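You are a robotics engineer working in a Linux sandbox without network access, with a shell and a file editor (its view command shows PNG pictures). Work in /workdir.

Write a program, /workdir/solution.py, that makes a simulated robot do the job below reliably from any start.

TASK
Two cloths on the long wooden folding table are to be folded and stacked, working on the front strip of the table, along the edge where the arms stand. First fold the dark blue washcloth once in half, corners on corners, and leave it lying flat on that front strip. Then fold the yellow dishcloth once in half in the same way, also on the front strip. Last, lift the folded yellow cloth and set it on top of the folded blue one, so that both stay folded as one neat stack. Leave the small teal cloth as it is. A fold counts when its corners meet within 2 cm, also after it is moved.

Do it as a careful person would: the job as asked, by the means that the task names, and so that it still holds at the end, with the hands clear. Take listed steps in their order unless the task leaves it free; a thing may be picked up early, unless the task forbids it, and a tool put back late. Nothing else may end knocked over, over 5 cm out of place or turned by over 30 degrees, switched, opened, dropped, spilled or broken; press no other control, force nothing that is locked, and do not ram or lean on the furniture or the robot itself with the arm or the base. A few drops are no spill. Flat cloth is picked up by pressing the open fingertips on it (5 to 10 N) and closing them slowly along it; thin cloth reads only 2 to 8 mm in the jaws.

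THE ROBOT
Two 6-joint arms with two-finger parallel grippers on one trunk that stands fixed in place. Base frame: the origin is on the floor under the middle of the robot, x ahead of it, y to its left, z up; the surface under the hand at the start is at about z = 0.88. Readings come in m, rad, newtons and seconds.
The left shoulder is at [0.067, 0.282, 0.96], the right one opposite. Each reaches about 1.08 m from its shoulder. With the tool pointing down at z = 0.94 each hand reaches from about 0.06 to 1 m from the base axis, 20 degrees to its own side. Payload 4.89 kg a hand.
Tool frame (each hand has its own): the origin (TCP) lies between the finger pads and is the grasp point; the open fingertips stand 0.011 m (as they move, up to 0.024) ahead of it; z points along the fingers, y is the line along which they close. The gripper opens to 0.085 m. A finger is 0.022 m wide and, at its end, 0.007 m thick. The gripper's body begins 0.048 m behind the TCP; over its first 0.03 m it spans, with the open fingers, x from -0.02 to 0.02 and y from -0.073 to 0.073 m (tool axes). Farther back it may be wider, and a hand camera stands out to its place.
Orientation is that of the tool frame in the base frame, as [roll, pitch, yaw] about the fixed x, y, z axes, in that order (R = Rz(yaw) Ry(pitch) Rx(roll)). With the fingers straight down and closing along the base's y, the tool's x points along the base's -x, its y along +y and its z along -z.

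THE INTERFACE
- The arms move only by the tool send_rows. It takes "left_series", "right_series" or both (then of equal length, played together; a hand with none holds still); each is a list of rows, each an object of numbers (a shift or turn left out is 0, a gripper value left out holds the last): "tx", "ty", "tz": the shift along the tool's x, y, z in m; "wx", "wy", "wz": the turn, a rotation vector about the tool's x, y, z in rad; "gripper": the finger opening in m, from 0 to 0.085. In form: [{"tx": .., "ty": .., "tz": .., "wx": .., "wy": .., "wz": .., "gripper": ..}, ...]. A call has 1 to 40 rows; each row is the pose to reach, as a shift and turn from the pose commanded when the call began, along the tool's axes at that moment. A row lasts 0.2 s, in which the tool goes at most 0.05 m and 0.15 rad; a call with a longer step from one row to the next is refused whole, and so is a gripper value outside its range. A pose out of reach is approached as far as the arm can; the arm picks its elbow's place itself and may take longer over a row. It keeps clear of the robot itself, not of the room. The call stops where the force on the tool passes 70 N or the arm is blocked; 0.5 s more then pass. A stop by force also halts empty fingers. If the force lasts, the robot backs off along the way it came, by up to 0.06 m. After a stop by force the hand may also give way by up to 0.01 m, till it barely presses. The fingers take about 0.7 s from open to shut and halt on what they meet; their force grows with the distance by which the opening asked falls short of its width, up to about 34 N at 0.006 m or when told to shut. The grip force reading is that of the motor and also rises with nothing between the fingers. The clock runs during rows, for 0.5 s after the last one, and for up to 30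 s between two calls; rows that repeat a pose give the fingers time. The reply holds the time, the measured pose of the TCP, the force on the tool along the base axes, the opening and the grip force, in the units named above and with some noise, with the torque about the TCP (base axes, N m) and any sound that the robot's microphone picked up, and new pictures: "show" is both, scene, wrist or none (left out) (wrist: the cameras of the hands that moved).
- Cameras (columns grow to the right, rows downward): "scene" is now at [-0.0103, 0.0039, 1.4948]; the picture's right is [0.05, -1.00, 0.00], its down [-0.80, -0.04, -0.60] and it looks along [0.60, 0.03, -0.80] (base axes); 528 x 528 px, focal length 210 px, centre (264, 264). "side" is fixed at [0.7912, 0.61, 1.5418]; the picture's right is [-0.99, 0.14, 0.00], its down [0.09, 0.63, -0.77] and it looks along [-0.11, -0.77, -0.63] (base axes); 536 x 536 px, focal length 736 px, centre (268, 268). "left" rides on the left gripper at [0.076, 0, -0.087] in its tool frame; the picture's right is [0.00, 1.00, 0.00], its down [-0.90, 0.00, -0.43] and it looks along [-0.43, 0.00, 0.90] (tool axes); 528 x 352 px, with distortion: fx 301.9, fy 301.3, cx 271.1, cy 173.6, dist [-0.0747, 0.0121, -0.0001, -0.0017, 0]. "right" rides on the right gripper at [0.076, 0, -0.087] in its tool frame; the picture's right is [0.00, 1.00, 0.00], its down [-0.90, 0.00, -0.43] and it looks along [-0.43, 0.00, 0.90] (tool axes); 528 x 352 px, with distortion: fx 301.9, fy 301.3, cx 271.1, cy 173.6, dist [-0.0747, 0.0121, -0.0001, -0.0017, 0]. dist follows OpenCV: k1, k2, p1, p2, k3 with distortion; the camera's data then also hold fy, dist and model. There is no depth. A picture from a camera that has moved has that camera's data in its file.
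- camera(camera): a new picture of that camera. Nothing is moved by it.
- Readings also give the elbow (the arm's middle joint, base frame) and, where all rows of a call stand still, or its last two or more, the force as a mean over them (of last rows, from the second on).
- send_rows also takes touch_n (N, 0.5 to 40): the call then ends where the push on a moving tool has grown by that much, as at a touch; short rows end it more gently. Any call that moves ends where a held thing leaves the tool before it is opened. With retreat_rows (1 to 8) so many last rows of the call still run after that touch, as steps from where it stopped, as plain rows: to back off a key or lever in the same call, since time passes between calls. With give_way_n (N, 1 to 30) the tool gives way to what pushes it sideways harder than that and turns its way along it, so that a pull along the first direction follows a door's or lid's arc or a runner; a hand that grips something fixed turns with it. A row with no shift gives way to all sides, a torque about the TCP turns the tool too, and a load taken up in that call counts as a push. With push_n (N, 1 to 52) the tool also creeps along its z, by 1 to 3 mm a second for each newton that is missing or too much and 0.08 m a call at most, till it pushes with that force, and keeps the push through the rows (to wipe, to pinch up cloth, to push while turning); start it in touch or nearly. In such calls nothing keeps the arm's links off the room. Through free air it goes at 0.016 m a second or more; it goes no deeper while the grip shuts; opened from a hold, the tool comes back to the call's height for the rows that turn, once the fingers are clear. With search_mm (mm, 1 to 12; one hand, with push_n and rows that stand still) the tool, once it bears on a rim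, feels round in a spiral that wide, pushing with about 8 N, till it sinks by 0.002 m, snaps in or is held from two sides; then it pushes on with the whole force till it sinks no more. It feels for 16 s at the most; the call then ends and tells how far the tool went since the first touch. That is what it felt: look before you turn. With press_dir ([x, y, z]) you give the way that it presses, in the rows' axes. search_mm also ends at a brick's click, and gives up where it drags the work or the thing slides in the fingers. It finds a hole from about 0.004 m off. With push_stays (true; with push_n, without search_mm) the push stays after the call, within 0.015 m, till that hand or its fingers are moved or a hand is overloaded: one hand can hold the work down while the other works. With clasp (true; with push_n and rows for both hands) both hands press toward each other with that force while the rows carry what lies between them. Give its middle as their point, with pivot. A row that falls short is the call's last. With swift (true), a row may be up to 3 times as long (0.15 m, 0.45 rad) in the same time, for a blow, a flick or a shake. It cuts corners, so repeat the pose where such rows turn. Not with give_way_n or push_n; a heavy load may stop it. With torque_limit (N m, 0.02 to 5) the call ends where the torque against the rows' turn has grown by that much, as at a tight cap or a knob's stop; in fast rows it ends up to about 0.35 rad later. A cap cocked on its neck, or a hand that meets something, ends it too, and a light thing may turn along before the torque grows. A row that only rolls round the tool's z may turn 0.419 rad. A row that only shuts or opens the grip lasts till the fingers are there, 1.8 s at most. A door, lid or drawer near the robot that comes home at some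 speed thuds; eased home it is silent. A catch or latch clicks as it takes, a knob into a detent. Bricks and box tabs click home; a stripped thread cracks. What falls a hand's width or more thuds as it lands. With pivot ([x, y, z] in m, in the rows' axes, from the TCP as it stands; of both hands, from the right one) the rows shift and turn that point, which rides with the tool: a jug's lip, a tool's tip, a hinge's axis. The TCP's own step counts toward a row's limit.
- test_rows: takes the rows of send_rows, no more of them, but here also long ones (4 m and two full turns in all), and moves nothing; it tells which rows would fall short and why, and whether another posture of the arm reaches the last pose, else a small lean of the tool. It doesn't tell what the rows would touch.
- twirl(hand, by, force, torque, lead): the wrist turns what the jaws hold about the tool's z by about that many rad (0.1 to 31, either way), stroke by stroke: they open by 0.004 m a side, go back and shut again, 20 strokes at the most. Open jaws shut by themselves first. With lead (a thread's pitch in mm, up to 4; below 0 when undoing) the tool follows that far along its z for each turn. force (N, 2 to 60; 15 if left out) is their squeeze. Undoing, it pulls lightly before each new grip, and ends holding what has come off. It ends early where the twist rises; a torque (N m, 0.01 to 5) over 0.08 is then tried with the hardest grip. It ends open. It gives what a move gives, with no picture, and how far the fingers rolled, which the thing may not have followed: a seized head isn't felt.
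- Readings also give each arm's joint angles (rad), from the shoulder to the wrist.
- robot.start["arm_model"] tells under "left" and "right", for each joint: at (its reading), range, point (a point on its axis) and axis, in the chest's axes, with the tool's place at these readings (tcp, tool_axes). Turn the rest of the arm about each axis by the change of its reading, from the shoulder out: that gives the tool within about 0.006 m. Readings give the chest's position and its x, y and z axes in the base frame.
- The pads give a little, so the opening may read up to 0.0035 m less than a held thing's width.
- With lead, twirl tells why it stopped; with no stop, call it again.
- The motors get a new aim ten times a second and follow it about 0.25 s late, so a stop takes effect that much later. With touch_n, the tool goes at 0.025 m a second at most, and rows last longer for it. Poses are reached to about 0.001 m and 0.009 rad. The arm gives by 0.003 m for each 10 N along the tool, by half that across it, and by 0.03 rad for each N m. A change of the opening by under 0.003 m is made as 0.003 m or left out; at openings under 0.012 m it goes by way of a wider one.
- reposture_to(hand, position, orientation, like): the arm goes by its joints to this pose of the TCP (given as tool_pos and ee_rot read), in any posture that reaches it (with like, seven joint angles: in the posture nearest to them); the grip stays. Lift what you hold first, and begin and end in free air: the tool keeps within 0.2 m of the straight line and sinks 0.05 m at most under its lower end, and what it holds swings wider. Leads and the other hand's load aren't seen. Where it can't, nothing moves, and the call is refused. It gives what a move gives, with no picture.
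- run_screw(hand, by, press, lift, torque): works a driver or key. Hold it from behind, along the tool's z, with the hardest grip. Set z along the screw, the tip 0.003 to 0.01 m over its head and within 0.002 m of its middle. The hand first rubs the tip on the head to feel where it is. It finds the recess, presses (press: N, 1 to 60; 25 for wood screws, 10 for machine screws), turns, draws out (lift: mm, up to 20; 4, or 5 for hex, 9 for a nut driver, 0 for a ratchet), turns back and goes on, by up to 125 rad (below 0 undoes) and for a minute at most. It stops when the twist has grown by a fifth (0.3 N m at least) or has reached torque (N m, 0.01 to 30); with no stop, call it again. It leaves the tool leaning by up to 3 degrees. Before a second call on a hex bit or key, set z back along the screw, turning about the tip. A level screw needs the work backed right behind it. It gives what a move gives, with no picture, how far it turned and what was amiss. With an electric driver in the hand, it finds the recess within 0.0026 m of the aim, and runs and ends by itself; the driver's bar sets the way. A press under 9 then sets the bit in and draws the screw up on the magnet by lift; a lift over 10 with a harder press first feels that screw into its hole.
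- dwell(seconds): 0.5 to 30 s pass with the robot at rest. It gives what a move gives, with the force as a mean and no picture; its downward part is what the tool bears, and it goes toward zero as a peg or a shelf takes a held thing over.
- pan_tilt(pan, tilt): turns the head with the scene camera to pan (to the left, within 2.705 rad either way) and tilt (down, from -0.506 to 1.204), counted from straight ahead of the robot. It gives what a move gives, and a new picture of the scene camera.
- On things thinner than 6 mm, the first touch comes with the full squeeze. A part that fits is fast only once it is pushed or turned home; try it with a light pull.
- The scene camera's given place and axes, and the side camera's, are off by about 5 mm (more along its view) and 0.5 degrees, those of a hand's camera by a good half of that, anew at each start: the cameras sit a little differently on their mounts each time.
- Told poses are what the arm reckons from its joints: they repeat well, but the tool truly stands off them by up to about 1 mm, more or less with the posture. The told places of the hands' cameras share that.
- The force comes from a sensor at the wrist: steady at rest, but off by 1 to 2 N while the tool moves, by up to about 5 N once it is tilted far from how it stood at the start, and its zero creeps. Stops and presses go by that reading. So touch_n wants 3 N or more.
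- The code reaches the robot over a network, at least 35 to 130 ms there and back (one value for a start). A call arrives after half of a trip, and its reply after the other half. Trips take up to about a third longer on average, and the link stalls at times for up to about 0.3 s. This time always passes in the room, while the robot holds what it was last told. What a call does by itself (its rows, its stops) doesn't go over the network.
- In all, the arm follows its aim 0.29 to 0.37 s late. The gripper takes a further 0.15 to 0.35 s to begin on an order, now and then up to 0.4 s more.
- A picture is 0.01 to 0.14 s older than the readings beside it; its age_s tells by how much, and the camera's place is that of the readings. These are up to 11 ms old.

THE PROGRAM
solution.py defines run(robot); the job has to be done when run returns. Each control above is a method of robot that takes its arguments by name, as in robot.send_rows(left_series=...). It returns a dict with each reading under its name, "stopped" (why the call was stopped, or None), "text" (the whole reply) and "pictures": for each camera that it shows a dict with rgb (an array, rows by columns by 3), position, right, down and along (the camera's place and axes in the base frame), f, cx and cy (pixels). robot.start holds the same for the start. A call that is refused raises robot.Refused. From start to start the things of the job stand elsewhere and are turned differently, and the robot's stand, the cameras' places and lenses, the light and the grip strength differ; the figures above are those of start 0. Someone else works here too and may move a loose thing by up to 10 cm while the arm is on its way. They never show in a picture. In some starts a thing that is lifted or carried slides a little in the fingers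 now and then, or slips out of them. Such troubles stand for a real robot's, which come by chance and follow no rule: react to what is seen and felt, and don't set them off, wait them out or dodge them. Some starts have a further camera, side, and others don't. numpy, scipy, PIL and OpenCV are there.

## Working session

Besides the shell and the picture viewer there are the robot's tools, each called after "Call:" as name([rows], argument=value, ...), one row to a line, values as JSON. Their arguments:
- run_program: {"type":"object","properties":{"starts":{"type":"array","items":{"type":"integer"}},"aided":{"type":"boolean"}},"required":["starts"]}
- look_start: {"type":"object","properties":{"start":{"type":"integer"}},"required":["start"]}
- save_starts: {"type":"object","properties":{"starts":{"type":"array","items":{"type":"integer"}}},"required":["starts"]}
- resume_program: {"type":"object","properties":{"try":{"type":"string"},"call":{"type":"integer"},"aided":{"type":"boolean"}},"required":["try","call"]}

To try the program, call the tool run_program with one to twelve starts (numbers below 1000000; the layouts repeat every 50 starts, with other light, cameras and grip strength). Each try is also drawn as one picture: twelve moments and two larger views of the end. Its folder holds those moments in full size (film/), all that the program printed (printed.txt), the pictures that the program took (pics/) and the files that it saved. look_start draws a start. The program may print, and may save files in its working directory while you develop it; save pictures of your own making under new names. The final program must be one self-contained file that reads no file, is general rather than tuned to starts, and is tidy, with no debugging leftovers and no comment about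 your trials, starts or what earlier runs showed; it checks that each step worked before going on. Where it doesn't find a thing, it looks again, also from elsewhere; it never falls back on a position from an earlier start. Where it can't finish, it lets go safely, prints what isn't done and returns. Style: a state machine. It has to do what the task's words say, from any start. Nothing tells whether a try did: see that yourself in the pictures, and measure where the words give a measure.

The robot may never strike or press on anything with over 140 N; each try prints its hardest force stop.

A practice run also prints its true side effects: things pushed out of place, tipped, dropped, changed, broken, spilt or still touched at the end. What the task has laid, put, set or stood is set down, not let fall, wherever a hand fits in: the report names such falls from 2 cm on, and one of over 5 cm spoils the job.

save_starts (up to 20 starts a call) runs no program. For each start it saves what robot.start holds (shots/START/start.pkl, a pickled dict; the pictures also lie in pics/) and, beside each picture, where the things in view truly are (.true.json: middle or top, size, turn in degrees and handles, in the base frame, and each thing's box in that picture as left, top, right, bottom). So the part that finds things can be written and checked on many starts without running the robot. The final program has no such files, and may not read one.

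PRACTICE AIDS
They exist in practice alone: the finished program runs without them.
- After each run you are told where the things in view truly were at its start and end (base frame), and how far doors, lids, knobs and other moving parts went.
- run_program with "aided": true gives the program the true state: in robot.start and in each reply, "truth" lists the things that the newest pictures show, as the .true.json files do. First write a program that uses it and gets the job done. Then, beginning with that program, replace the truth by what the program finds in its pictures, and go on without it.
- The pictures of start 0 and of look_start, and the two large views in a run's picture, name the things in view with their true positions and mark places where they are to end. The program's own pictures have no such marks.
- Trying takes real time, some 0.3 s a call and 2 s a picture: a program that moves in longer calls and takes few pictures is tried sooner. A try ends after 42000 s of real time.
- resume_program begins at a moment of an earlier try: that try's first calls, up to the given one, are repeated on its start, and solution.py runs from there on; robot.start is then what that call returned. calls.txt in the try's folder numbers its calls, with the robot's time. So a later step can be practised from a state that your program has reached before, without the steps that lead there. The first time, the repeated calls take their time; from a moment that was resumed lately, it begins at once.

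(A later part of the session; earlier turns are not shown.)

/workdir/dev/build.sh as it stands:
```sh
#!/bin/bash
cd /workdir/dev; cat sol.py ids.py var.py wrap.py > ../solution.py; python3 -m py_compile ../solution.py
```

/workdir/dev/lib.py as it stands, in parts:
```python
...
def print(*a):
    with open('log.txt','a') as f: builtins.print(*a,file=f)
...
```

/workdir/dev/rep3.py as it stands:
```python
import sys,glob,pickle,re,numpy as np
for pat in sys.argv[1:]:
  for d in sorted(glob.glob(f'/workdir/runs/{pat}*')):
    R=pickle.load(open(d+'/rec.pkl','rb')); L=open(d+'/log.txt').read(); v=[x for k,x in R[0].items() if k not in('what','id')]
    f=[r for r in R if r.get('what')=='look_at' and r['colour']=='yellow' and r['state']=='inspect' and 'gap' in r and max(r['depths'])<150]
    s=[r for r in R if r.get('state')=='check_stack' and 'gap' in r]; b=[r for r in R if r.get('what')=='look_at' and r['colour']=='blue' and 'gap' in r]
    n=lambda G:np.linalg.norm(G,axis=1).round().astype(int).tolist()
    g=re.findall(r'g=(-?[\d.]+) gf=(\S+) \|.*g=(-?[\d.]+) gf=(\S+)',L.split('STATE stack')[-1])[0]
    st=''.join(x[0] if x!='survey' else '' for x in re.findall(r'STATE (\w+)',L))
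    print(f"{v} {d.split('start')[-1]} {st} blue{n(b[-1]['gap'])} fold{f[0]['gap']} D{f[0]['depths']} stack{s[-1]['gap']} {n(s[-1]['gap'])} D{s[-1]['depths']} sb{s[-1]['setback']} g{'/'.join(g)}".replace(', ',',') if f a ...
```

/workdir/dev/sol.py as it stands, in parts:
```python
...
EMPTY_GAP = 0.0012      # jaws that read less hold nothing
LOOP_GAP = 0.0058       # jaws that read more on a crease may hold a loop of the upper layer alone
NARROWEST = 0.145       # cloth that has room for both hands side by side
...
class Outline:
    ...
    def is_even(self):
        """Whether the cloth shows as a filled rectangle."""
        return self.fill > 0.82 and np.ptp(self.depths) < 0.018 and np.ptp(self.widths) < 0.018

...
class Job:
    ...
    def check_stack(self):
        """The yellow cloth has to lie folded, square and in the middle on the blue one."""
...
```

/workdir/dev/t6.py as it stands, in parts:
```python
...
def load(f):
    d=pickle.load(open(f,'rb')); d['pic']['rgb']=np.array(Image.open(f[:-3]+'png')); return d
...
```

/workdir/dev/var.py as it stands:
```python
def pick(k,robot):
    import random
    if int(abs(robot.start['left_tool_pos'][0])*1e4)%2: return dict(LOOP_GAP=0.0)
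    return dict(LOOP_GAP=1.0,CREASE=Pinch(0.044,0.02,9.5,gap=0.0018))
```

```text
  File "solution.py", line 753, in run
    k=start_id(robot); v=pick(k,robot); globals().update(v); note(what='variant',id=k,**v)
                                                             ~~~~^^^^^^^^^^^^^^^^^^^^^^^^^
  File "solution.py", line 731, in note
    def note(**k): DEV['rec'].append(k); pickle.dump(DEV['rec'],open('rec.pkl','wb')); log('NOTE',k)
                                         ~~~~~~~~~~~^^^^^^^^^^^^^^^^^^^^^^^^^^^^^^^^^
_pickle.PicklingError: Can't pickle <class '<run_path>.Pinch'>: import of module '<run_path>' failed

start 157: the program ran to its end; ended at 127 s after 81 calls; force stops 0; side effects: none; picture: runs/023_start157/film.png
truly, at the start (base frame, m): blue washcloth middle [0.628, -0.012, 0.883], its own corners [[0.521, 0.085, 0.883], [0.529, -0.113, 0.883], [0.728, -0.105, 0.884], [0.72, 0.092, 0.884]], 100% lying open; folding table front top [0.595, -0.01, 0.88], turned -90.0 degrees; yellow dishcloth middle [0.628, -0.312, 0.881], its own corners [[0.534, -0.218, 0.881], [0.521, -0.386, 0.881], [0.717, -0.402, 0.883], [0.731, -0.235, 0.881]], 100% lying open; kitchen scale tare button middle [0.764, -0.435, 0.899], slid to -0.0 (shut 0.0, open 0.002); kitchen scale middle [0.85, -0.38, 0.889], turned -90.0 degrees; sock drawer middle [0.697, -0.23, 0.75], slid to -0.0 (shut 0.0, open 0.336); stain brush middle [0.812, 0.19, 0.897], turned -80.0 degrees; sponge middle [0.812, 0.32, 0.896]; stain kit drawer middle [0.697, 0.21, 0.75], slid to 0.0 (shut 0.0, open 0.336); brass door key middle [0.885, 0.195, 0.881], turned -70.0 degrees; clothes peg leg middle [1.033, -0.283, 0.889], turned to -0.0 degrees (shut 0.0, open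 22.0); clothes peg middle [1.035, -0.272, 0.889], turned 0.0 degrees; clothes peg middle [1.035, -0.306, 0.889], turned 0.0 degrees
truly, at the end (base frame, m): blue washcloth middle [0.572, -0.013, 0.886], its own corners [[0.523, 0.084, 0.883], [0.533, -0.113, 0.883], [0.523, -0.109, 0.892], [0.522, 0.087, 0.894]], 56% lying open; folding table front top [0.595, -0.01, 0.88], turned -90.0 degrees; yellow dishcloth middle [0.571, -0.01, 0.896], its own corners [[0.533, 0.074, 0.893], [0.535, -0.093, 0.892], [0.532, -0.089, 0.9], [0.537, 0.075, 0.903]], 42% lying open; stain brush middle [0.812, 0.19, 0.897], turned -80.0 degrees; sponge middle [0.812, 0.32, 0.896]; kitchen scale tare button middle [0.764, -0.435, 0.899], slid to -0.0 (shut 0.0, open 0.002); sock drawer middle [0.697, -0.23, 0.75], slid to -0.0 (shut 0.0, open 0.336); stain kit drawer middle [0.697, 0.21, 0.75], slid to 0.0 (shut 0.0, open 0.336); kitchen scale middle [0.85, -0.38, 0.889], turned -90.0 degrees; brass door key middle [0.885, 0.195, 0.881], turned -70.0 degrees
truly, parts that move: kitchen scale tare button slides from 0 (shut) to 2 (open) mm: -0 at the start, -0 to -0 on the way, -0 at the end; sock drawer slides from 0 (shut) to 336 (open) mm: -0 at the start, -0 to -0 on the way, -0 at the end; stain kit drawer slides from 0 (shut) to 336 (open) mm: 0 at the start, 0 to 0 on the way, 0 at the end; clothes peg leg turns from 0 (shut) to 22 (open) degrees: -0 at the start, -0 to -0 on the way, -0 at the end; clothes peg leg turns from 0 (shut) to 22 (open) degrees: -0 at the start, -0 to -0 on the way, -0 at the end; clothes peg leg turns from 0 (shut) to 22 (open) degrees: -0 at the start, -0 to -0 on the way, -0 at the end; clothes peg leg turns from 0 (shut) to 22 (open) degrees: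 -0 at the start, -0 to -0 on the way, -0 at the end; spare pacs drawer slides from 0 (shut) to 336 (open) mm: 0 at the start, 0 to 0 on the way, 0 at the end

start 158: the program ran to its end; ended at 123 s after 81 calls; force stops 0; side effects: none; picture: runs/023_start158/film.png
truly, at the start (base frame, m): blue washcloth middle [0.578, 0.088, 0.883], its own corners [[0.471, 0.185, 0.883], [0.479, -0.013, 0.883], [0.678, -0.005, 0.884], [0.67, 0.192, 0.884]], 100% lying open; folding table front top [0.545, 0.09, 0.88], turned -90.0 degrees; yellow dishcloth middle [0.578, -0.212, 0.881], its own corners [[0.484, -0.118, 0.881], [0.471, -0.286, 0.881], [0.667, -0.302, 0.883], [0.681, -0.135, 0.881]], 100% lying open; stain brush middle [0.575, 0.29, 0.897], turned -80.0 degrees; sponge middle [0.575, 0.42, 0.896]; dosing cup middle [0.685, 0.46, 0.91], turned -90.0 degrees; brass door key middle [0.835, 0.295, 0.881], turned -70.0 degrees; kitchen scale middle [0.8, -0.28, 0.889], turned -90.0 degrees; teal baby washcloth middle [0.749, 0.627, 0.883], its own corners [[0.677, 0.699, 0.884], [0.679, 0.561, 0.883], [0.816, 0.558, 0.885], [0.815, 0.696, 0.883]], 100% lying open; stain kit drawer middle [0.647, 0.31, 0.75], slid to 0.0 (shut 0.0, open 0.336); sock drawer middle [0.647, -0.13, 0.75], slid to -0.0 (shut 0.0, open 0.336)
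truly, at the end (base frame, m): blue washcloth middle [0.524, 0.085, 0.886], its own corners [[0.475, 0.185, 0.883], [0.48, -0.013, 0.883], [0.479, -0.01, 0.895], [0.477, 0.185, 0.891]], 54% lying open; folding table front top [0.545, 0.09, 0.88], turned -90.0 degrees; yellow dishcloth middle [0.524, 0.084, 0.896], its own corners [[0.485, 0.17, 0.894], [0.489, 0.002, 0.893], [0.487, 0.004, 0.903], [0.488, 0.168, 0.904]], 44% lying open; stain brush middle [0.575, 0.29, 0.897], turned -80.0 degrees; kitchen scale tare button middle [0.714, -0.335, 0.899], slid to -0.0 (shut 0.0, open 0.002); sponge middle [0.575, 0.42, 0.896]; kitchen scale middle [0.8, -0.28, 0.889], turned -90.0 degrees; dosing cup middle [0.685, 0.46, 0.91], turned -90.0 degrees; brass door key middle [0.835, 0.295, 0.881], turned -70.0 degrees; sock drawer middle [0.647, -0.13, 0.75], slid to -0.0 (shut 0.0, open 0.336); stain kit drawer middle [0.647, 0.31, 0.75], slid to 0.0 (shut 0.0, open 0.336)
truly, parts that move: stain kit drawer slides from 0 (shut) to 336 (open) mm: 0 at the start, 0 to 0 on the way, 0 at the end; sock drawer slides from 0 (shut) to 336 (open) mm: -0 at the start, -0 to -0 on the way, -0 at the end; clothes peg leg turns from 0 (shut) to 22 (open) degrees: -0 at the start, -0 to -0 on the way, -0 at the end; clothes peg leg turns from 0 (shut) to 22 (open) degrees: -0 at the start, -0 to -0 on the way, -0 at the end; clothes peg leg turns from 0 (shut) to 22 (open) degrees: -0 at the start, -0 to -0 on the way, -0 at the end; spare pacs drawer slides from 0 (shut) to 336 (open) mm: 0 at the start, 0 to 0 on the way, 0 at the end; clothes peg leg turns from 0 (shut) to 22 (open) degrees: -0 at the start, -0 to -0 on the way, -0 at the end; hand crank washer lid turns from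 0 (shut) to 105 (open) degrees: -0 at the start, -0 to -0 on the way, -0 at the end

start 159: the program crashed; ended at 0 s after 0 calls; force stops 0; side effects: none; picture: runs/023_start159/film.png
truly, at the start (base frame, m): blue washcloth middle [0.528, 0.038, 0.883], its own corners [[0.421, 0.135, 0.883], [0.429, -0.063, 0.883], [0.628, -0.055, 0.884], [0.62, 0.142, 0.884]], 100% lying open; folding table front top [0.495, 0.04, 0.88], turned -90.0 degrees; yellow dishcloth middle [0.528, -0.262, 0.881], its own corners [[0.434, -0.168, 0.881], [0.421, -0.336, 0.881], [0.617, -0.352, 0.883], [0.631, -0.185, 0.881]], 100% lying open; kitchen scale tare button middle [0.664, -0.385, 0.899], slid to -0.0 (shut 0.0, open 0.002); stain brush middle [0.606, 0.24, 0.897], turned -80.0 degrees; kitchen scale middle [0.75, -0.33, 0.889], turned -90.0 degrees; sponge middle [0.606, 0.37, 0.896]; brass door key middle [0.785, 0.245, 0.881], turned -70.0 degrees; hand crank washer lid middle [0.841, -0.62, 1.056], turned to -0.0 degrees (shut 0.0, open 105.0); dosing cup middle [0.716, 0.41, 0.91], turned -90.0 degrees; clothes peg leg middle [0.933, -0.301, 0.889], turned to -0.0 degrees (shut 0.0, open 22.0); clothes peg middle [0.935, -0.29, 0.889], turned 0.0 degrees; clothes peg leg middle [0.933, -0.267, 0.889], turned to -0.0 degrees (shut 0.0, open 22.0); clothes peg middle [0.935, -0.256, 0.889], turned 0.0 degrees; clothes peg leg middle [0.933, -0.233, 0.889], turned to -0.0 degrees (shut 0.0, open 22.0); peg tray middle [0.935, -0.245, 0.892], turned -90.0 degrees
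truly, at the end (base frame, m): blue washcloth middle [0.528, 0.038, 0.883], its own corners [[0.421, 0.135, 0.883], [0.429, -0.063, 0.883], [0.628, -0.055, 0.884], [0.62, 0.142, 0.884]], 100% lying open; folding table front top [0.495, 0.04, 0.88], turned -90.0 degrees; yellow dishcloth middle [0.528, -0.262, 0.881], its own corners [[0.434, -0.168, 0.881], [0.421, -0.336, 0.881], [0.617, -0.352, 0.883], [0.631, -0.185, 0.881]], 100% lying open; kitchen scale tare button middle [0.664, -0.385, 0.899], slid to -0.0 (shut 0.0, open 0.002); stain brush middle [0.606, 0.24, 0.897], turned -80.0 degrees; kitchen scale middle [0.75, -0.33, 0.889], turned -90.0 degrees; sponge middle [0.606, 0.37, 0.896]; brass door key middle [0.785, 0.245, 0.881], turned -70.0 degrees; hand crank washer lid middle [0.841, -0.62, 1.056], turned to -0.0 degrees (shut 0.0, open 105.0); dosing cup middle [0.716, 0.41, 0.91], turned -90.0 degrees; clothes peg leg middle [0.933, -0.301, 0.889], turned to -0.0 degrees (shut 0.0, open 22.0); clothes peg middle [0.935, -0.29, 0.889], turned 0.0 degrees; clothes peg leg middle [0.933, -0.267, 0.889], turned to -0.0 degrees (shut 0.0, open 22.0); clothes peg middle [0.935, -0.256, 0.889], turned 0.0 degrees; clothes peg leg middle [0.933, -0.233, 0.889], turned to -0.0 degrees (shut 0.0, open 22.0); peg tray middle [0.935, -0.245, 0.892], turned -90.0 degrees
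truly, parts that move: kitchen scale tare button slides from 0 (shut) to 2 (open) mm: -0 at the start, -0 to -0 on the way, -0 at the end; hand crank washer lid turns from 0 (shut) to 105 (open) degrees: -0 at the start, -0 to -0 on the way, -0 at the end; clothes peg leg turns from 0 (shut) to 22 (open) degrees: -0 at the start, -0 to -0 on the way, -0 at the end; clothes peg leg turns from 0 (shut) to 22 (open) degrees: -0 at the start, -0 to -0 on the way, -0 at the end; clothes peg leg turns from 0 (shut) to 22 (open) degrees: -0 at the start, -0 to -0 on the way, -0 at the end
Traceback (most recent call last):
  File "solution.py", line 753, in run
    k=start_id(robot); v=pick(k,robot); globals().update(v); note(what='variant',id=k,**v)
                                                             ~~~~^^^^^^^^^^^^^^^^^^^^^^^^^
  File "solution.py", line 731, in note
    def note(**k): DEV['rec'].append(k); pickle.dump(DEV['rec'],open('rec.pkl','wb')); log('NOTE',k)
                                         ~~~~~~~~~~~^^^^^^^^^^^^^^^^^^^^^^^^^^^^^^^^^
_pickle.PicklingError: Can't pickle <class '<run_path>.Pinch'>: import of module '<run_path>' failed

start 160: the program ran to its end; ended at 127 s after 82 calls; force stops 0; side effects: none; picture: runs/023_start160/film.png
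truly, at the start (base frame, m): blue washcloth middle [0.528, 0.038, 0.883], its own corners [[0.421, 0.135, 0.883], [0.429, -0.063, 0.883], [0.628, -0.055, 0.884], [0.62, 0.142, 0.884]], 100% lying open; folding table front top [0.495, 0.04, 0.88], turned -90.0 degrees; yellow dishcloth middle [0.528, -0.262, 0.881], its own corners [[0.434, -0.168, 0.881], [0.421, -0.336, 0.881], [0.617, -0.352, 0.883], [0.631, -0.185, 0.881]], 100% lying open; kitchen scale tare button middle [0.664, -0.385, 0.899], slid to -0.0 (shut 0.0, open 0.002); kitchen scale middle [0.75, -0.33, 0.889], turned -90.0 degrees; stain brush middle [0.568, 0.24, 0.897], turned -80.0 degrees; sponge middle [0.568, 0.37, 0.896]; sock drawer middle [0.597, -0.18, 0.75], slid to -0.0 (shut 0.0, open 0.336); dosing cup middle [0.678, 0.41, 0.91], turned -90.0 degrees; clothes peg leg middle [0.933, -0.267, 0.889], turned to -0.0 degrees (shut 0.0, open 22.0); clothes peg middle [0.935, -0.256, 0.889], turned 0.0 degrees; clothes peg middle [0.935, -0.29, 0.889], turned 0.0 degrees; clothes peg leg middle [0.933, -0.301, 0.889], turned to -0.0 degrees (shut 0.0, open 22.0); clothes peg leg middle [0.933, -0.233, 0.889], turned to -0.0 degrees (shut 0.0, open 22.0); clothes peg middle [0.935, -0.222, 0.889], turned 0.0 degrees; peg tray middle [0.935, -0.245, 0.892], turned -90.0 degrees
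truly, at the end (base frame, m): blue washcloth middle [0.473, 0.037, 0.886], its own corners [[0.423, 0.135, 0.883], [0.432, -0.063, 0.883], [0.429, -0.06, 0.895], [0.425, 0.136, 0.896]], 53% lying open; folding table front top [0.495, 0.04, 0.88], turned -90.0 degrees; yellow dishcloth middle [0.473, 0.037, 0.897], its own corners [[0.434, 0.12, 0.893], [0.441, -0.048, 0.893], [0.436, -0.043, 0.902], [0.437, 0.121, 0.904]], 42% lying open; stain brush middle [0.568, 0.24, 0.897], turned -80.0 degrees; sponge middle [0.568, 0.37, 0.896]; kitchen scale tare button middle [0.664, -0.385, 0.899], slid to -0.0 (shut 0.0, open 0.002); dosing cup middle [0.678, 0.41, 0.91], turned -90.0 degrees; kitchen scale middle [0.75, -0.33, 0.889], turned -90.0 degrees; brass door key middle [0.785, 0.245, 0.881], turned -70.0 degrees; sock drawer middle [0.597, -0.18, 0.75], slid to -0.0 (shut 0.0, open 0.336); stain kit drawer middle [0.597, 0.26, 0.75], slid to 0.0 (shut 0.0, open 0.336)
truly, parts that move: kitchen scale tare button slides from 0 (shut) to 2 (open) mm: -0 at the start, -0 to -0 on the way, -0 at the end; sock drawer slides from 0 (shut) to 336 (open) mm: -0 at the start, -0 to -0 on the way, -0 at the end; clothes peg leg turns from 0 (shut) to 22 (open) degrees: -0 at the start, -0 to -0 on the way, -0 at the end; clothes peg leg turns from 0 (shut) to 22 (open) degrees: -0 at the start, -0 to -0 on the way, -0 at the end; clothes peg leg turns from 0 (shut) to 22 (open) degrees: -0 at the start, -0 to -0 on the way, -0 at the end; stain kit drawer slides from 0 (shut) to 336 (open) mm: 0 at the start, 0 to 0 on the way, 0 at the end; spare pacs drawer slides from 0 (shut) to 336 (open) mm: 0 at the start, 0 to 0 on the way, 0 at the end; clothes peg leg turns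 from 0 (shut) to 22 (open) degrees: -0 at the start, -0 to -0 on the way, -0 at the end

start 161: the program ran to its end; ended at 124 s after 82 calls; force stops 0; side effects: none; picture: runs/023_start161/film.png
truly, at the start (base frame, m): blue washcloth middle [0.528, 0.088, 0.883], its own corners [[0.421, 0.185, 0.883], [0.429, -0.013, 0.883], [0.628, -0.005, 0.884], [0.62, 0.192, 0.884]], 100% lying open; folding table front top [0.495, 0.09, 0.88], turned -90.0 degrees; yellow dishcloth middle [0.528, -0.212, 0.881], its own corners [[0.434, -0.118, 0.881], [0.421, -0.286, 0.881], [0.617, -0.302, 0.883], [0.631, -0.135, 0.881]], 100% lying open; stain brush middle [0.58, 0.29, 0.897], turned -80.0 degrees; sponge middle [0.58, 0.42, 0.896]; kitchen scale tare button middle [0.664, -0.335, 0.899], slid to -0.0 (shut 0.0, open 0.002); brass door key middle [0.785, 0.295, 0.881], turned -70.0 degrees; stain kit drawer middle [0.597, 0.31, 0.75], slid to 0.0 (shut 0.0, open 0.336); dosing cup middle [0.69, 0.46, 0.91], turned -90.0 degrees; kitchen scale middle [0.75, -0.28, 0.889], turned -90.0 degrees; sock drawer middle [0.597, -0.13, 0.75], slid to -0.0 (shut 0.0, open 0.336)
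truly, at the end (base frame, m): blue washcloth middle [0.472, 0.087, 0.886], its own corners [[0.424, 0.185, 0.883], [0.432, -0.012, 0.883], [0.426, -0.01, 0.894], [0.422, 0.186, 0.894]], 55% lying open; folding table front top [0.495, 0.09, 0.88], turned -90.0 degrees; yellow dishcloth middle [0.47, 0.089, 0.896], its own corners [[0.429, 0.173, 0.894], [0.436, 0.005, 0.893], [0.433, 0.009, 0.903], [0.434, 0.173, 0.904]], 44% lying open; stain brush middle [0.58, 0.29, 0.897], turned -80.0 degrees; kitchen scale tare button middle [0.664, -0.335, 0.899], slid to -0.0 (shut 0.0, open 0.002); sponge middle [0.58, 0.42, 0.896]; kitchen scale middle [0.75, -0.28, 0.889], turned -90.0 degrees; brass door key middle [0.785, 0.295, 0.881], turned -70.0 degrees; dosing cup middle [0.69, 0.46, 0.91], turned -90.0 degrees; sock drawer middle [0.597, -0.13, 0.75], slid to -0.0 (shut 0.0, open 0.336); stain kit drawer middle [0.597, 0.31, 0.75], slid to 0.0 (shut 0.0, open 0.336)
truly, parts that move: kitchen scale tare button slides from 0 (shut) to 2 (open) mm: -0 at the start, -0 to -0 on the way, -0 at the end; stain kit drawer slides from 0 (shut) to 336 (open) mm: 0 at the start, 0 to 0 on the way, 0 at the end; sock drawer slides from 0 (shut) to 336 (open) mm: -0 at the start, -0 to -0 on the way, -0 at the end; clothes peg leg turns from 0 (shut) to 22 (open) degrees: -0 at the start, -0 to -0 on the way, -0 at the end; clothes peg leg turns from 0 (shut) to 22 (open) degrees: -0 at the start, -0 to -0 on the way, -0 at the end; spare pacs drawer slides from 0 (shut) to 336 (open) mm: 0 at the start, 0 to 0 on the way, 0 at the end; clothes peg leg turns from 0 (shut) to 22 (open) degrees: -0 at the start, -0 to -0 on the way, -0 at the end; clothes peg leg turns from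 0 (shut) to 22 (open) degrees: -0 at the start, -0 to -0 on the way, -0 at the end
```

```bash
cd /workdir; python3 dev/rep3.py 023_start150 023_start15[234578] 023_start16; for s in 150 152 153 154 155 157 158 160 161; do python3 -c "
import pickle;R=pickle.load(open('runs/023_start$s/rec.pkl','rb'));print($s,[(r['top'],r['area'],r['fill']) for r in R if r.get('state')=='check_stack'])"; done; python3 - <<'E'
from PIL import Image
import glob
ims=[]
for s in (150,152,153,155,157,160):
    fs=sorted(glob.glob(f'/workdir/runs/023_start{s}/v*check_stack.png'))[:2]
    ims+=[Image.open(f).crop((164,50,364,220)).resize((350,298),Image.LANCZOS) for f in fs]
M=Image.new('RGB',(1400,894))
for i,m in enumerate(ims): M.paste(m,(350*(i%4),298*(i//4)))
M.save('/tmp/m.png')
E
```

```text
[0.0] 150 ifisifiigsc blue[8,11] fold[[3,1,11],[-1,6,10]] D[89,94] stack[[3,0,10],[0,4,10]] [10,11] D[71,75] sb0 g6.8/7.4/3.6/13.1 
[0.0] 152 ifisifiigsc blue[10,14] fold[[3,0,10],[-2,5,11]] D[92,90] stack[[3,1,9],[-4,4,10]] [10,11] D[65,70] sb0 g4.4/2.5/3.6/29.8 
[0.0] 153 ifisifiigsc blue[9,15] fold[[-2,0,9],[-6,3,9]] D[97,95] stack[[2,-1,9],[-3,3,9]] [9,10] D[73,72] sb0 g4.3/5.2/4.0/5.3 
[0.0] 154 ifisifiigsc blue[12,13] fold[[-3,-2,9],[-1,1,9]] D[95,93] stack[[1,-4,9],[1,-1,10]] [10,10] D[72,70] sb0 g4.0/24.9/3.6/24.7 
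[0.0] 155 ifisifiigsc blue[12,14] fold[[2,-1,9],[-4,8,3]] D[91,96] stack[[4,-1,10],[-6,7,1]] [11,9] D[71,76] sb0 g4.2/24.8/3.0/25.2 
[0.0] 157 ifisifiigsc blue[12,16] fold[[1,1,9],[-6,4,8]] D[93,96] stack[[4,1,10],[-3,4,8]] [11,9] D[67,73] sb0 g3.6/20.0/3.6/20.3 
[0.0] 158 ifisifiigsc blue[8,12] fold[[-3,-2,9],[-1,2,9]] D[94,94] stack[[3,-2,10],[-2,2,10]] [11,10] D[72,76] sb0 g6.3/5.7/3.0/38.0 
[0.0] 160 ifisifiigsc blue[13,14] fold[[1,1,11],[-5,6,8]] D[92,97] stack[[3,1,11],[-5,5,9]] [11,11] D[65,74] sb0 g3.5/32.8/3.2/32.5 
[0.0] 161 ifisifiigsc blue[12,14] fold[[-1,-1,9],[-3,3,9]] D[94,93] stack[[5,0,10],[-3,4,10]] [11,11] D[68,72] sb0 g3.5/12.4/3.2/41.0 
150 [(0.917, 0.428, 0.857)]
152 [(0.917, 0.401, 0.857)]
153 [(0.917, 0.425, 0.843)]
154 [(0.917, 0.414, 0.874)]
155 [(0.917, 0.418, 0.867)]
157 [(0.915, 0.401, 0.864)]
158 [(0.917, 0.422, 0.863)]
160 [(0.916, 0.406, 0.852)]
161 [(0.917, 0.422, 0.84)]
```

View /tmp/m.png

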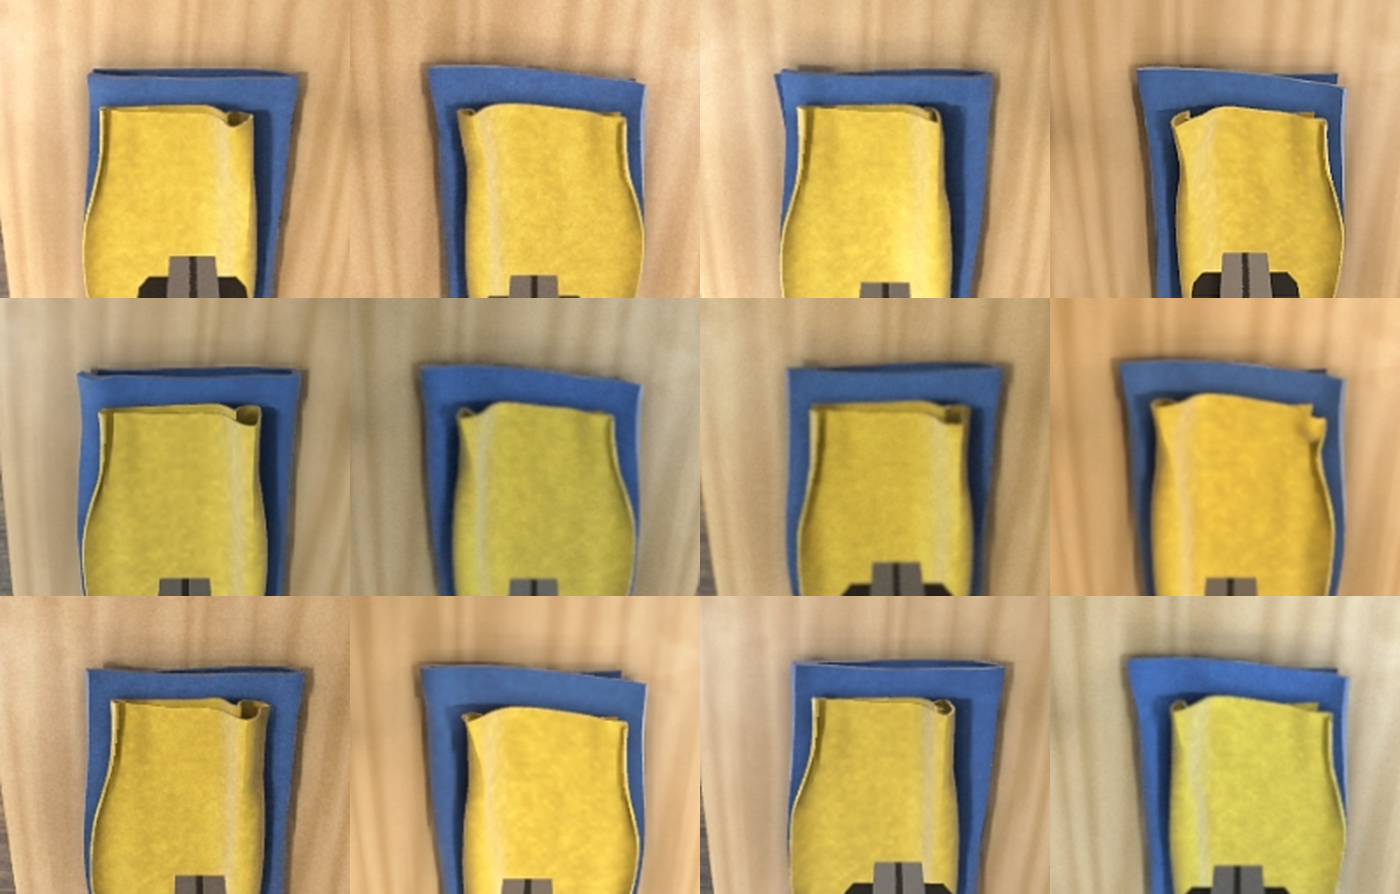

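```bash
cd /workdir; cat dev/var_induce.py; python3 - <<'E'
import glob,pickle,numpy as np
rows=[]
for d in sorted(glob.glob('/workdir/runs/01[5-9]*')+glob.glob('/workdir/runs/023*')):
    try: R=pickle.load(open(d+'/rec.pkl','rb'))
    except Exception: continue
    for r in R:
        if r.get('what')=='look_at' and 'gap' in r and max(r['depths'])<130 and r['fill']<0.86:
            rows.append((r['fill'],d.split('/')[-1],r['state'],r['colour'],int(np.linalg.norm(r['gap'],axis=1).max()),r['depths'],r['widths'],r['area']))
for r in sorted(rows): print(r)
E
```

```text
# induced troubles for testing the recovery paths
def once(key):
    if key in DEV: return False
    DEV[key]=1; log('INDUCED',key); return True
def induce(case,how):
    lay0=Job.lay_folded; appr0=Job.approach
    def lay(self,place,height):
        if case=='offcentre' and once('off'): place=place.moved(np.array([0,-0.03,0]),0)
        return lay0(self,place,height)
    Job.lay_folded=lay
    def appr(self,colour,grip):
        r=appr0(self,colour,grip)
        if how and r is not None and DEV['state']=='fold' and once('short'+colour): r=Outline(r.near+np.array([how]).T*r.ahead,r.far)
        return r
    Job.approach=appr
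V=[('',(0.03,0.025)),('',(-0.025,-0.025)),('',(0.045,0.012)),('offcentre',()),('',(0.012,0.04))]
def pick(k,robot):
    if k>=10: return {}
    case,how=V[k%len(V)]; induce(case,how); return dict(CASE=case,HOW=how)
(0.686, '016_start4', 'inspect', 'yellow', 23, [88, 100], [89, 55], 0.21)
(0.686, '016_start4', 'inspect', 'yellow', 23, [88, 101], [89, 56], 0.212)
(0.687, '016_start4', 'inspect', 'yellow', 23, [88, 101], [88, 56], 0.21)
(0.687, '017_start9', 'inspect', 'yellow', 21, [71, 65], [115, 107], 0.267)
(0.689, '016_start4', 'inspect', 'yellow', 23, [89, 103], [90, 56], 0.211)
(0.691, '017_start8', 'inspect', 'yellow', 95, [82, 50], [159, 159], 0.344)
(0.693, '016_start4', 'inspect', 'yellow', 23, [89, 101], [89, 56], 0.212)
(0.695, '017_start8', 'inspect', 'yellow', 102, [90, 56], [158, 160], 0.386)
(0.696, '017_start8', 'inspect', 'yellow', 92, [81, 51], [160, 159], 0.339)
(0.701, '017_start9', 'stack', 'blue', 14, [97, 95], [191, 198], 0.397)
(0.71, '017_start4', 'inspect', 'yellow', 34, [60, 50], [150, 159], 0.298)
(0.722, '016_start4', 'stack', 'blue', 12, [97, 97], [194, 200], 0.402)
(0.726, '017_start8', 'inspect', 'yellow', 90, [82, 58], [159, 160], 0.35)
(0.736, '017_start7', 'inspect', 'yellow', 141, [109, 71], [168, 170], 0.503)
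(0.751, '018_start6', 'stack', 'blue', 23, [82, 85], [190, 196], 0.348)
(0.761, '018_start8', 'stack', 'blue', 15, [100, 99], [190, 195], 0.437)
(0.81, '017_start2', 'stack', 'blue', 19, [95, 100], [193, 199], 0.443)
(0.832, '017_start8', 'inspect', 'yellow', 45, [109, 77], [161, 163], 0.486)
(0.834, '018_start3', 'inspect', 'yellow', 30, [74, 99], [167, 172], 0.459)
(0.84, '017_start7', 'inspect', 'yellow', 50, [109, 80], [169, 169], 0.504)
(0.84, '023_start161', 'check_stack', 'yellow', 11, [68, 72], [170, 172], 0.422)
(0.843, '018_start3', 'check_stack', 'yellow', 29, [72, 96], [164, 173], 0.45)
(0.843, '023_start153', 'check_stack', 'yellow', 9, [73, 72], [168, 172], 0.425)
(0.846, '016_start1', 'check_stack', 'yellow', 20, [71, 81], [170, 174], 0.423)
(0.852, '023_start160', 'check_stack', 'yellow', 11, [65, 74], [170, 173], 0.406)
(0.853, '017_start7', 'inspect', 'yellow', 48, [107, 79], [169, 168], 0.495)
(0.854, '016_start5', 'inspect', 'yellow', 18, [90, 90], [147, 157], 0.453)
(0.857, '023_start150', 'check_stack', 'yellow', 10, [71, 75], [168, 169], 0.428)
(0.857, '023_start152', 'check_stack', 'yellow', 11, [65, 70], [166, 169], 0.401)
```

```bash
cd /workdir/dev; sed -i 's/^LOOP_GAP = 0.0058 /LOOP_GAP = 0.0061 /; s/self.fill > 0.82/self.fill > 0.78/' sol.py; grep -n "LOOP_GAP =\|self.fill >" sol.py; cp var_induce.py var.py; bash build.sh
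```

```text
27:LOOP_GAP = 0.0061       # jaws that read more on a crease may hold a loop of the upper layer alone
109:        return self.fill > 0.78 and np.ptp(self.depths) < 0.018 and np.ptp(self.widths) < 0.018
```

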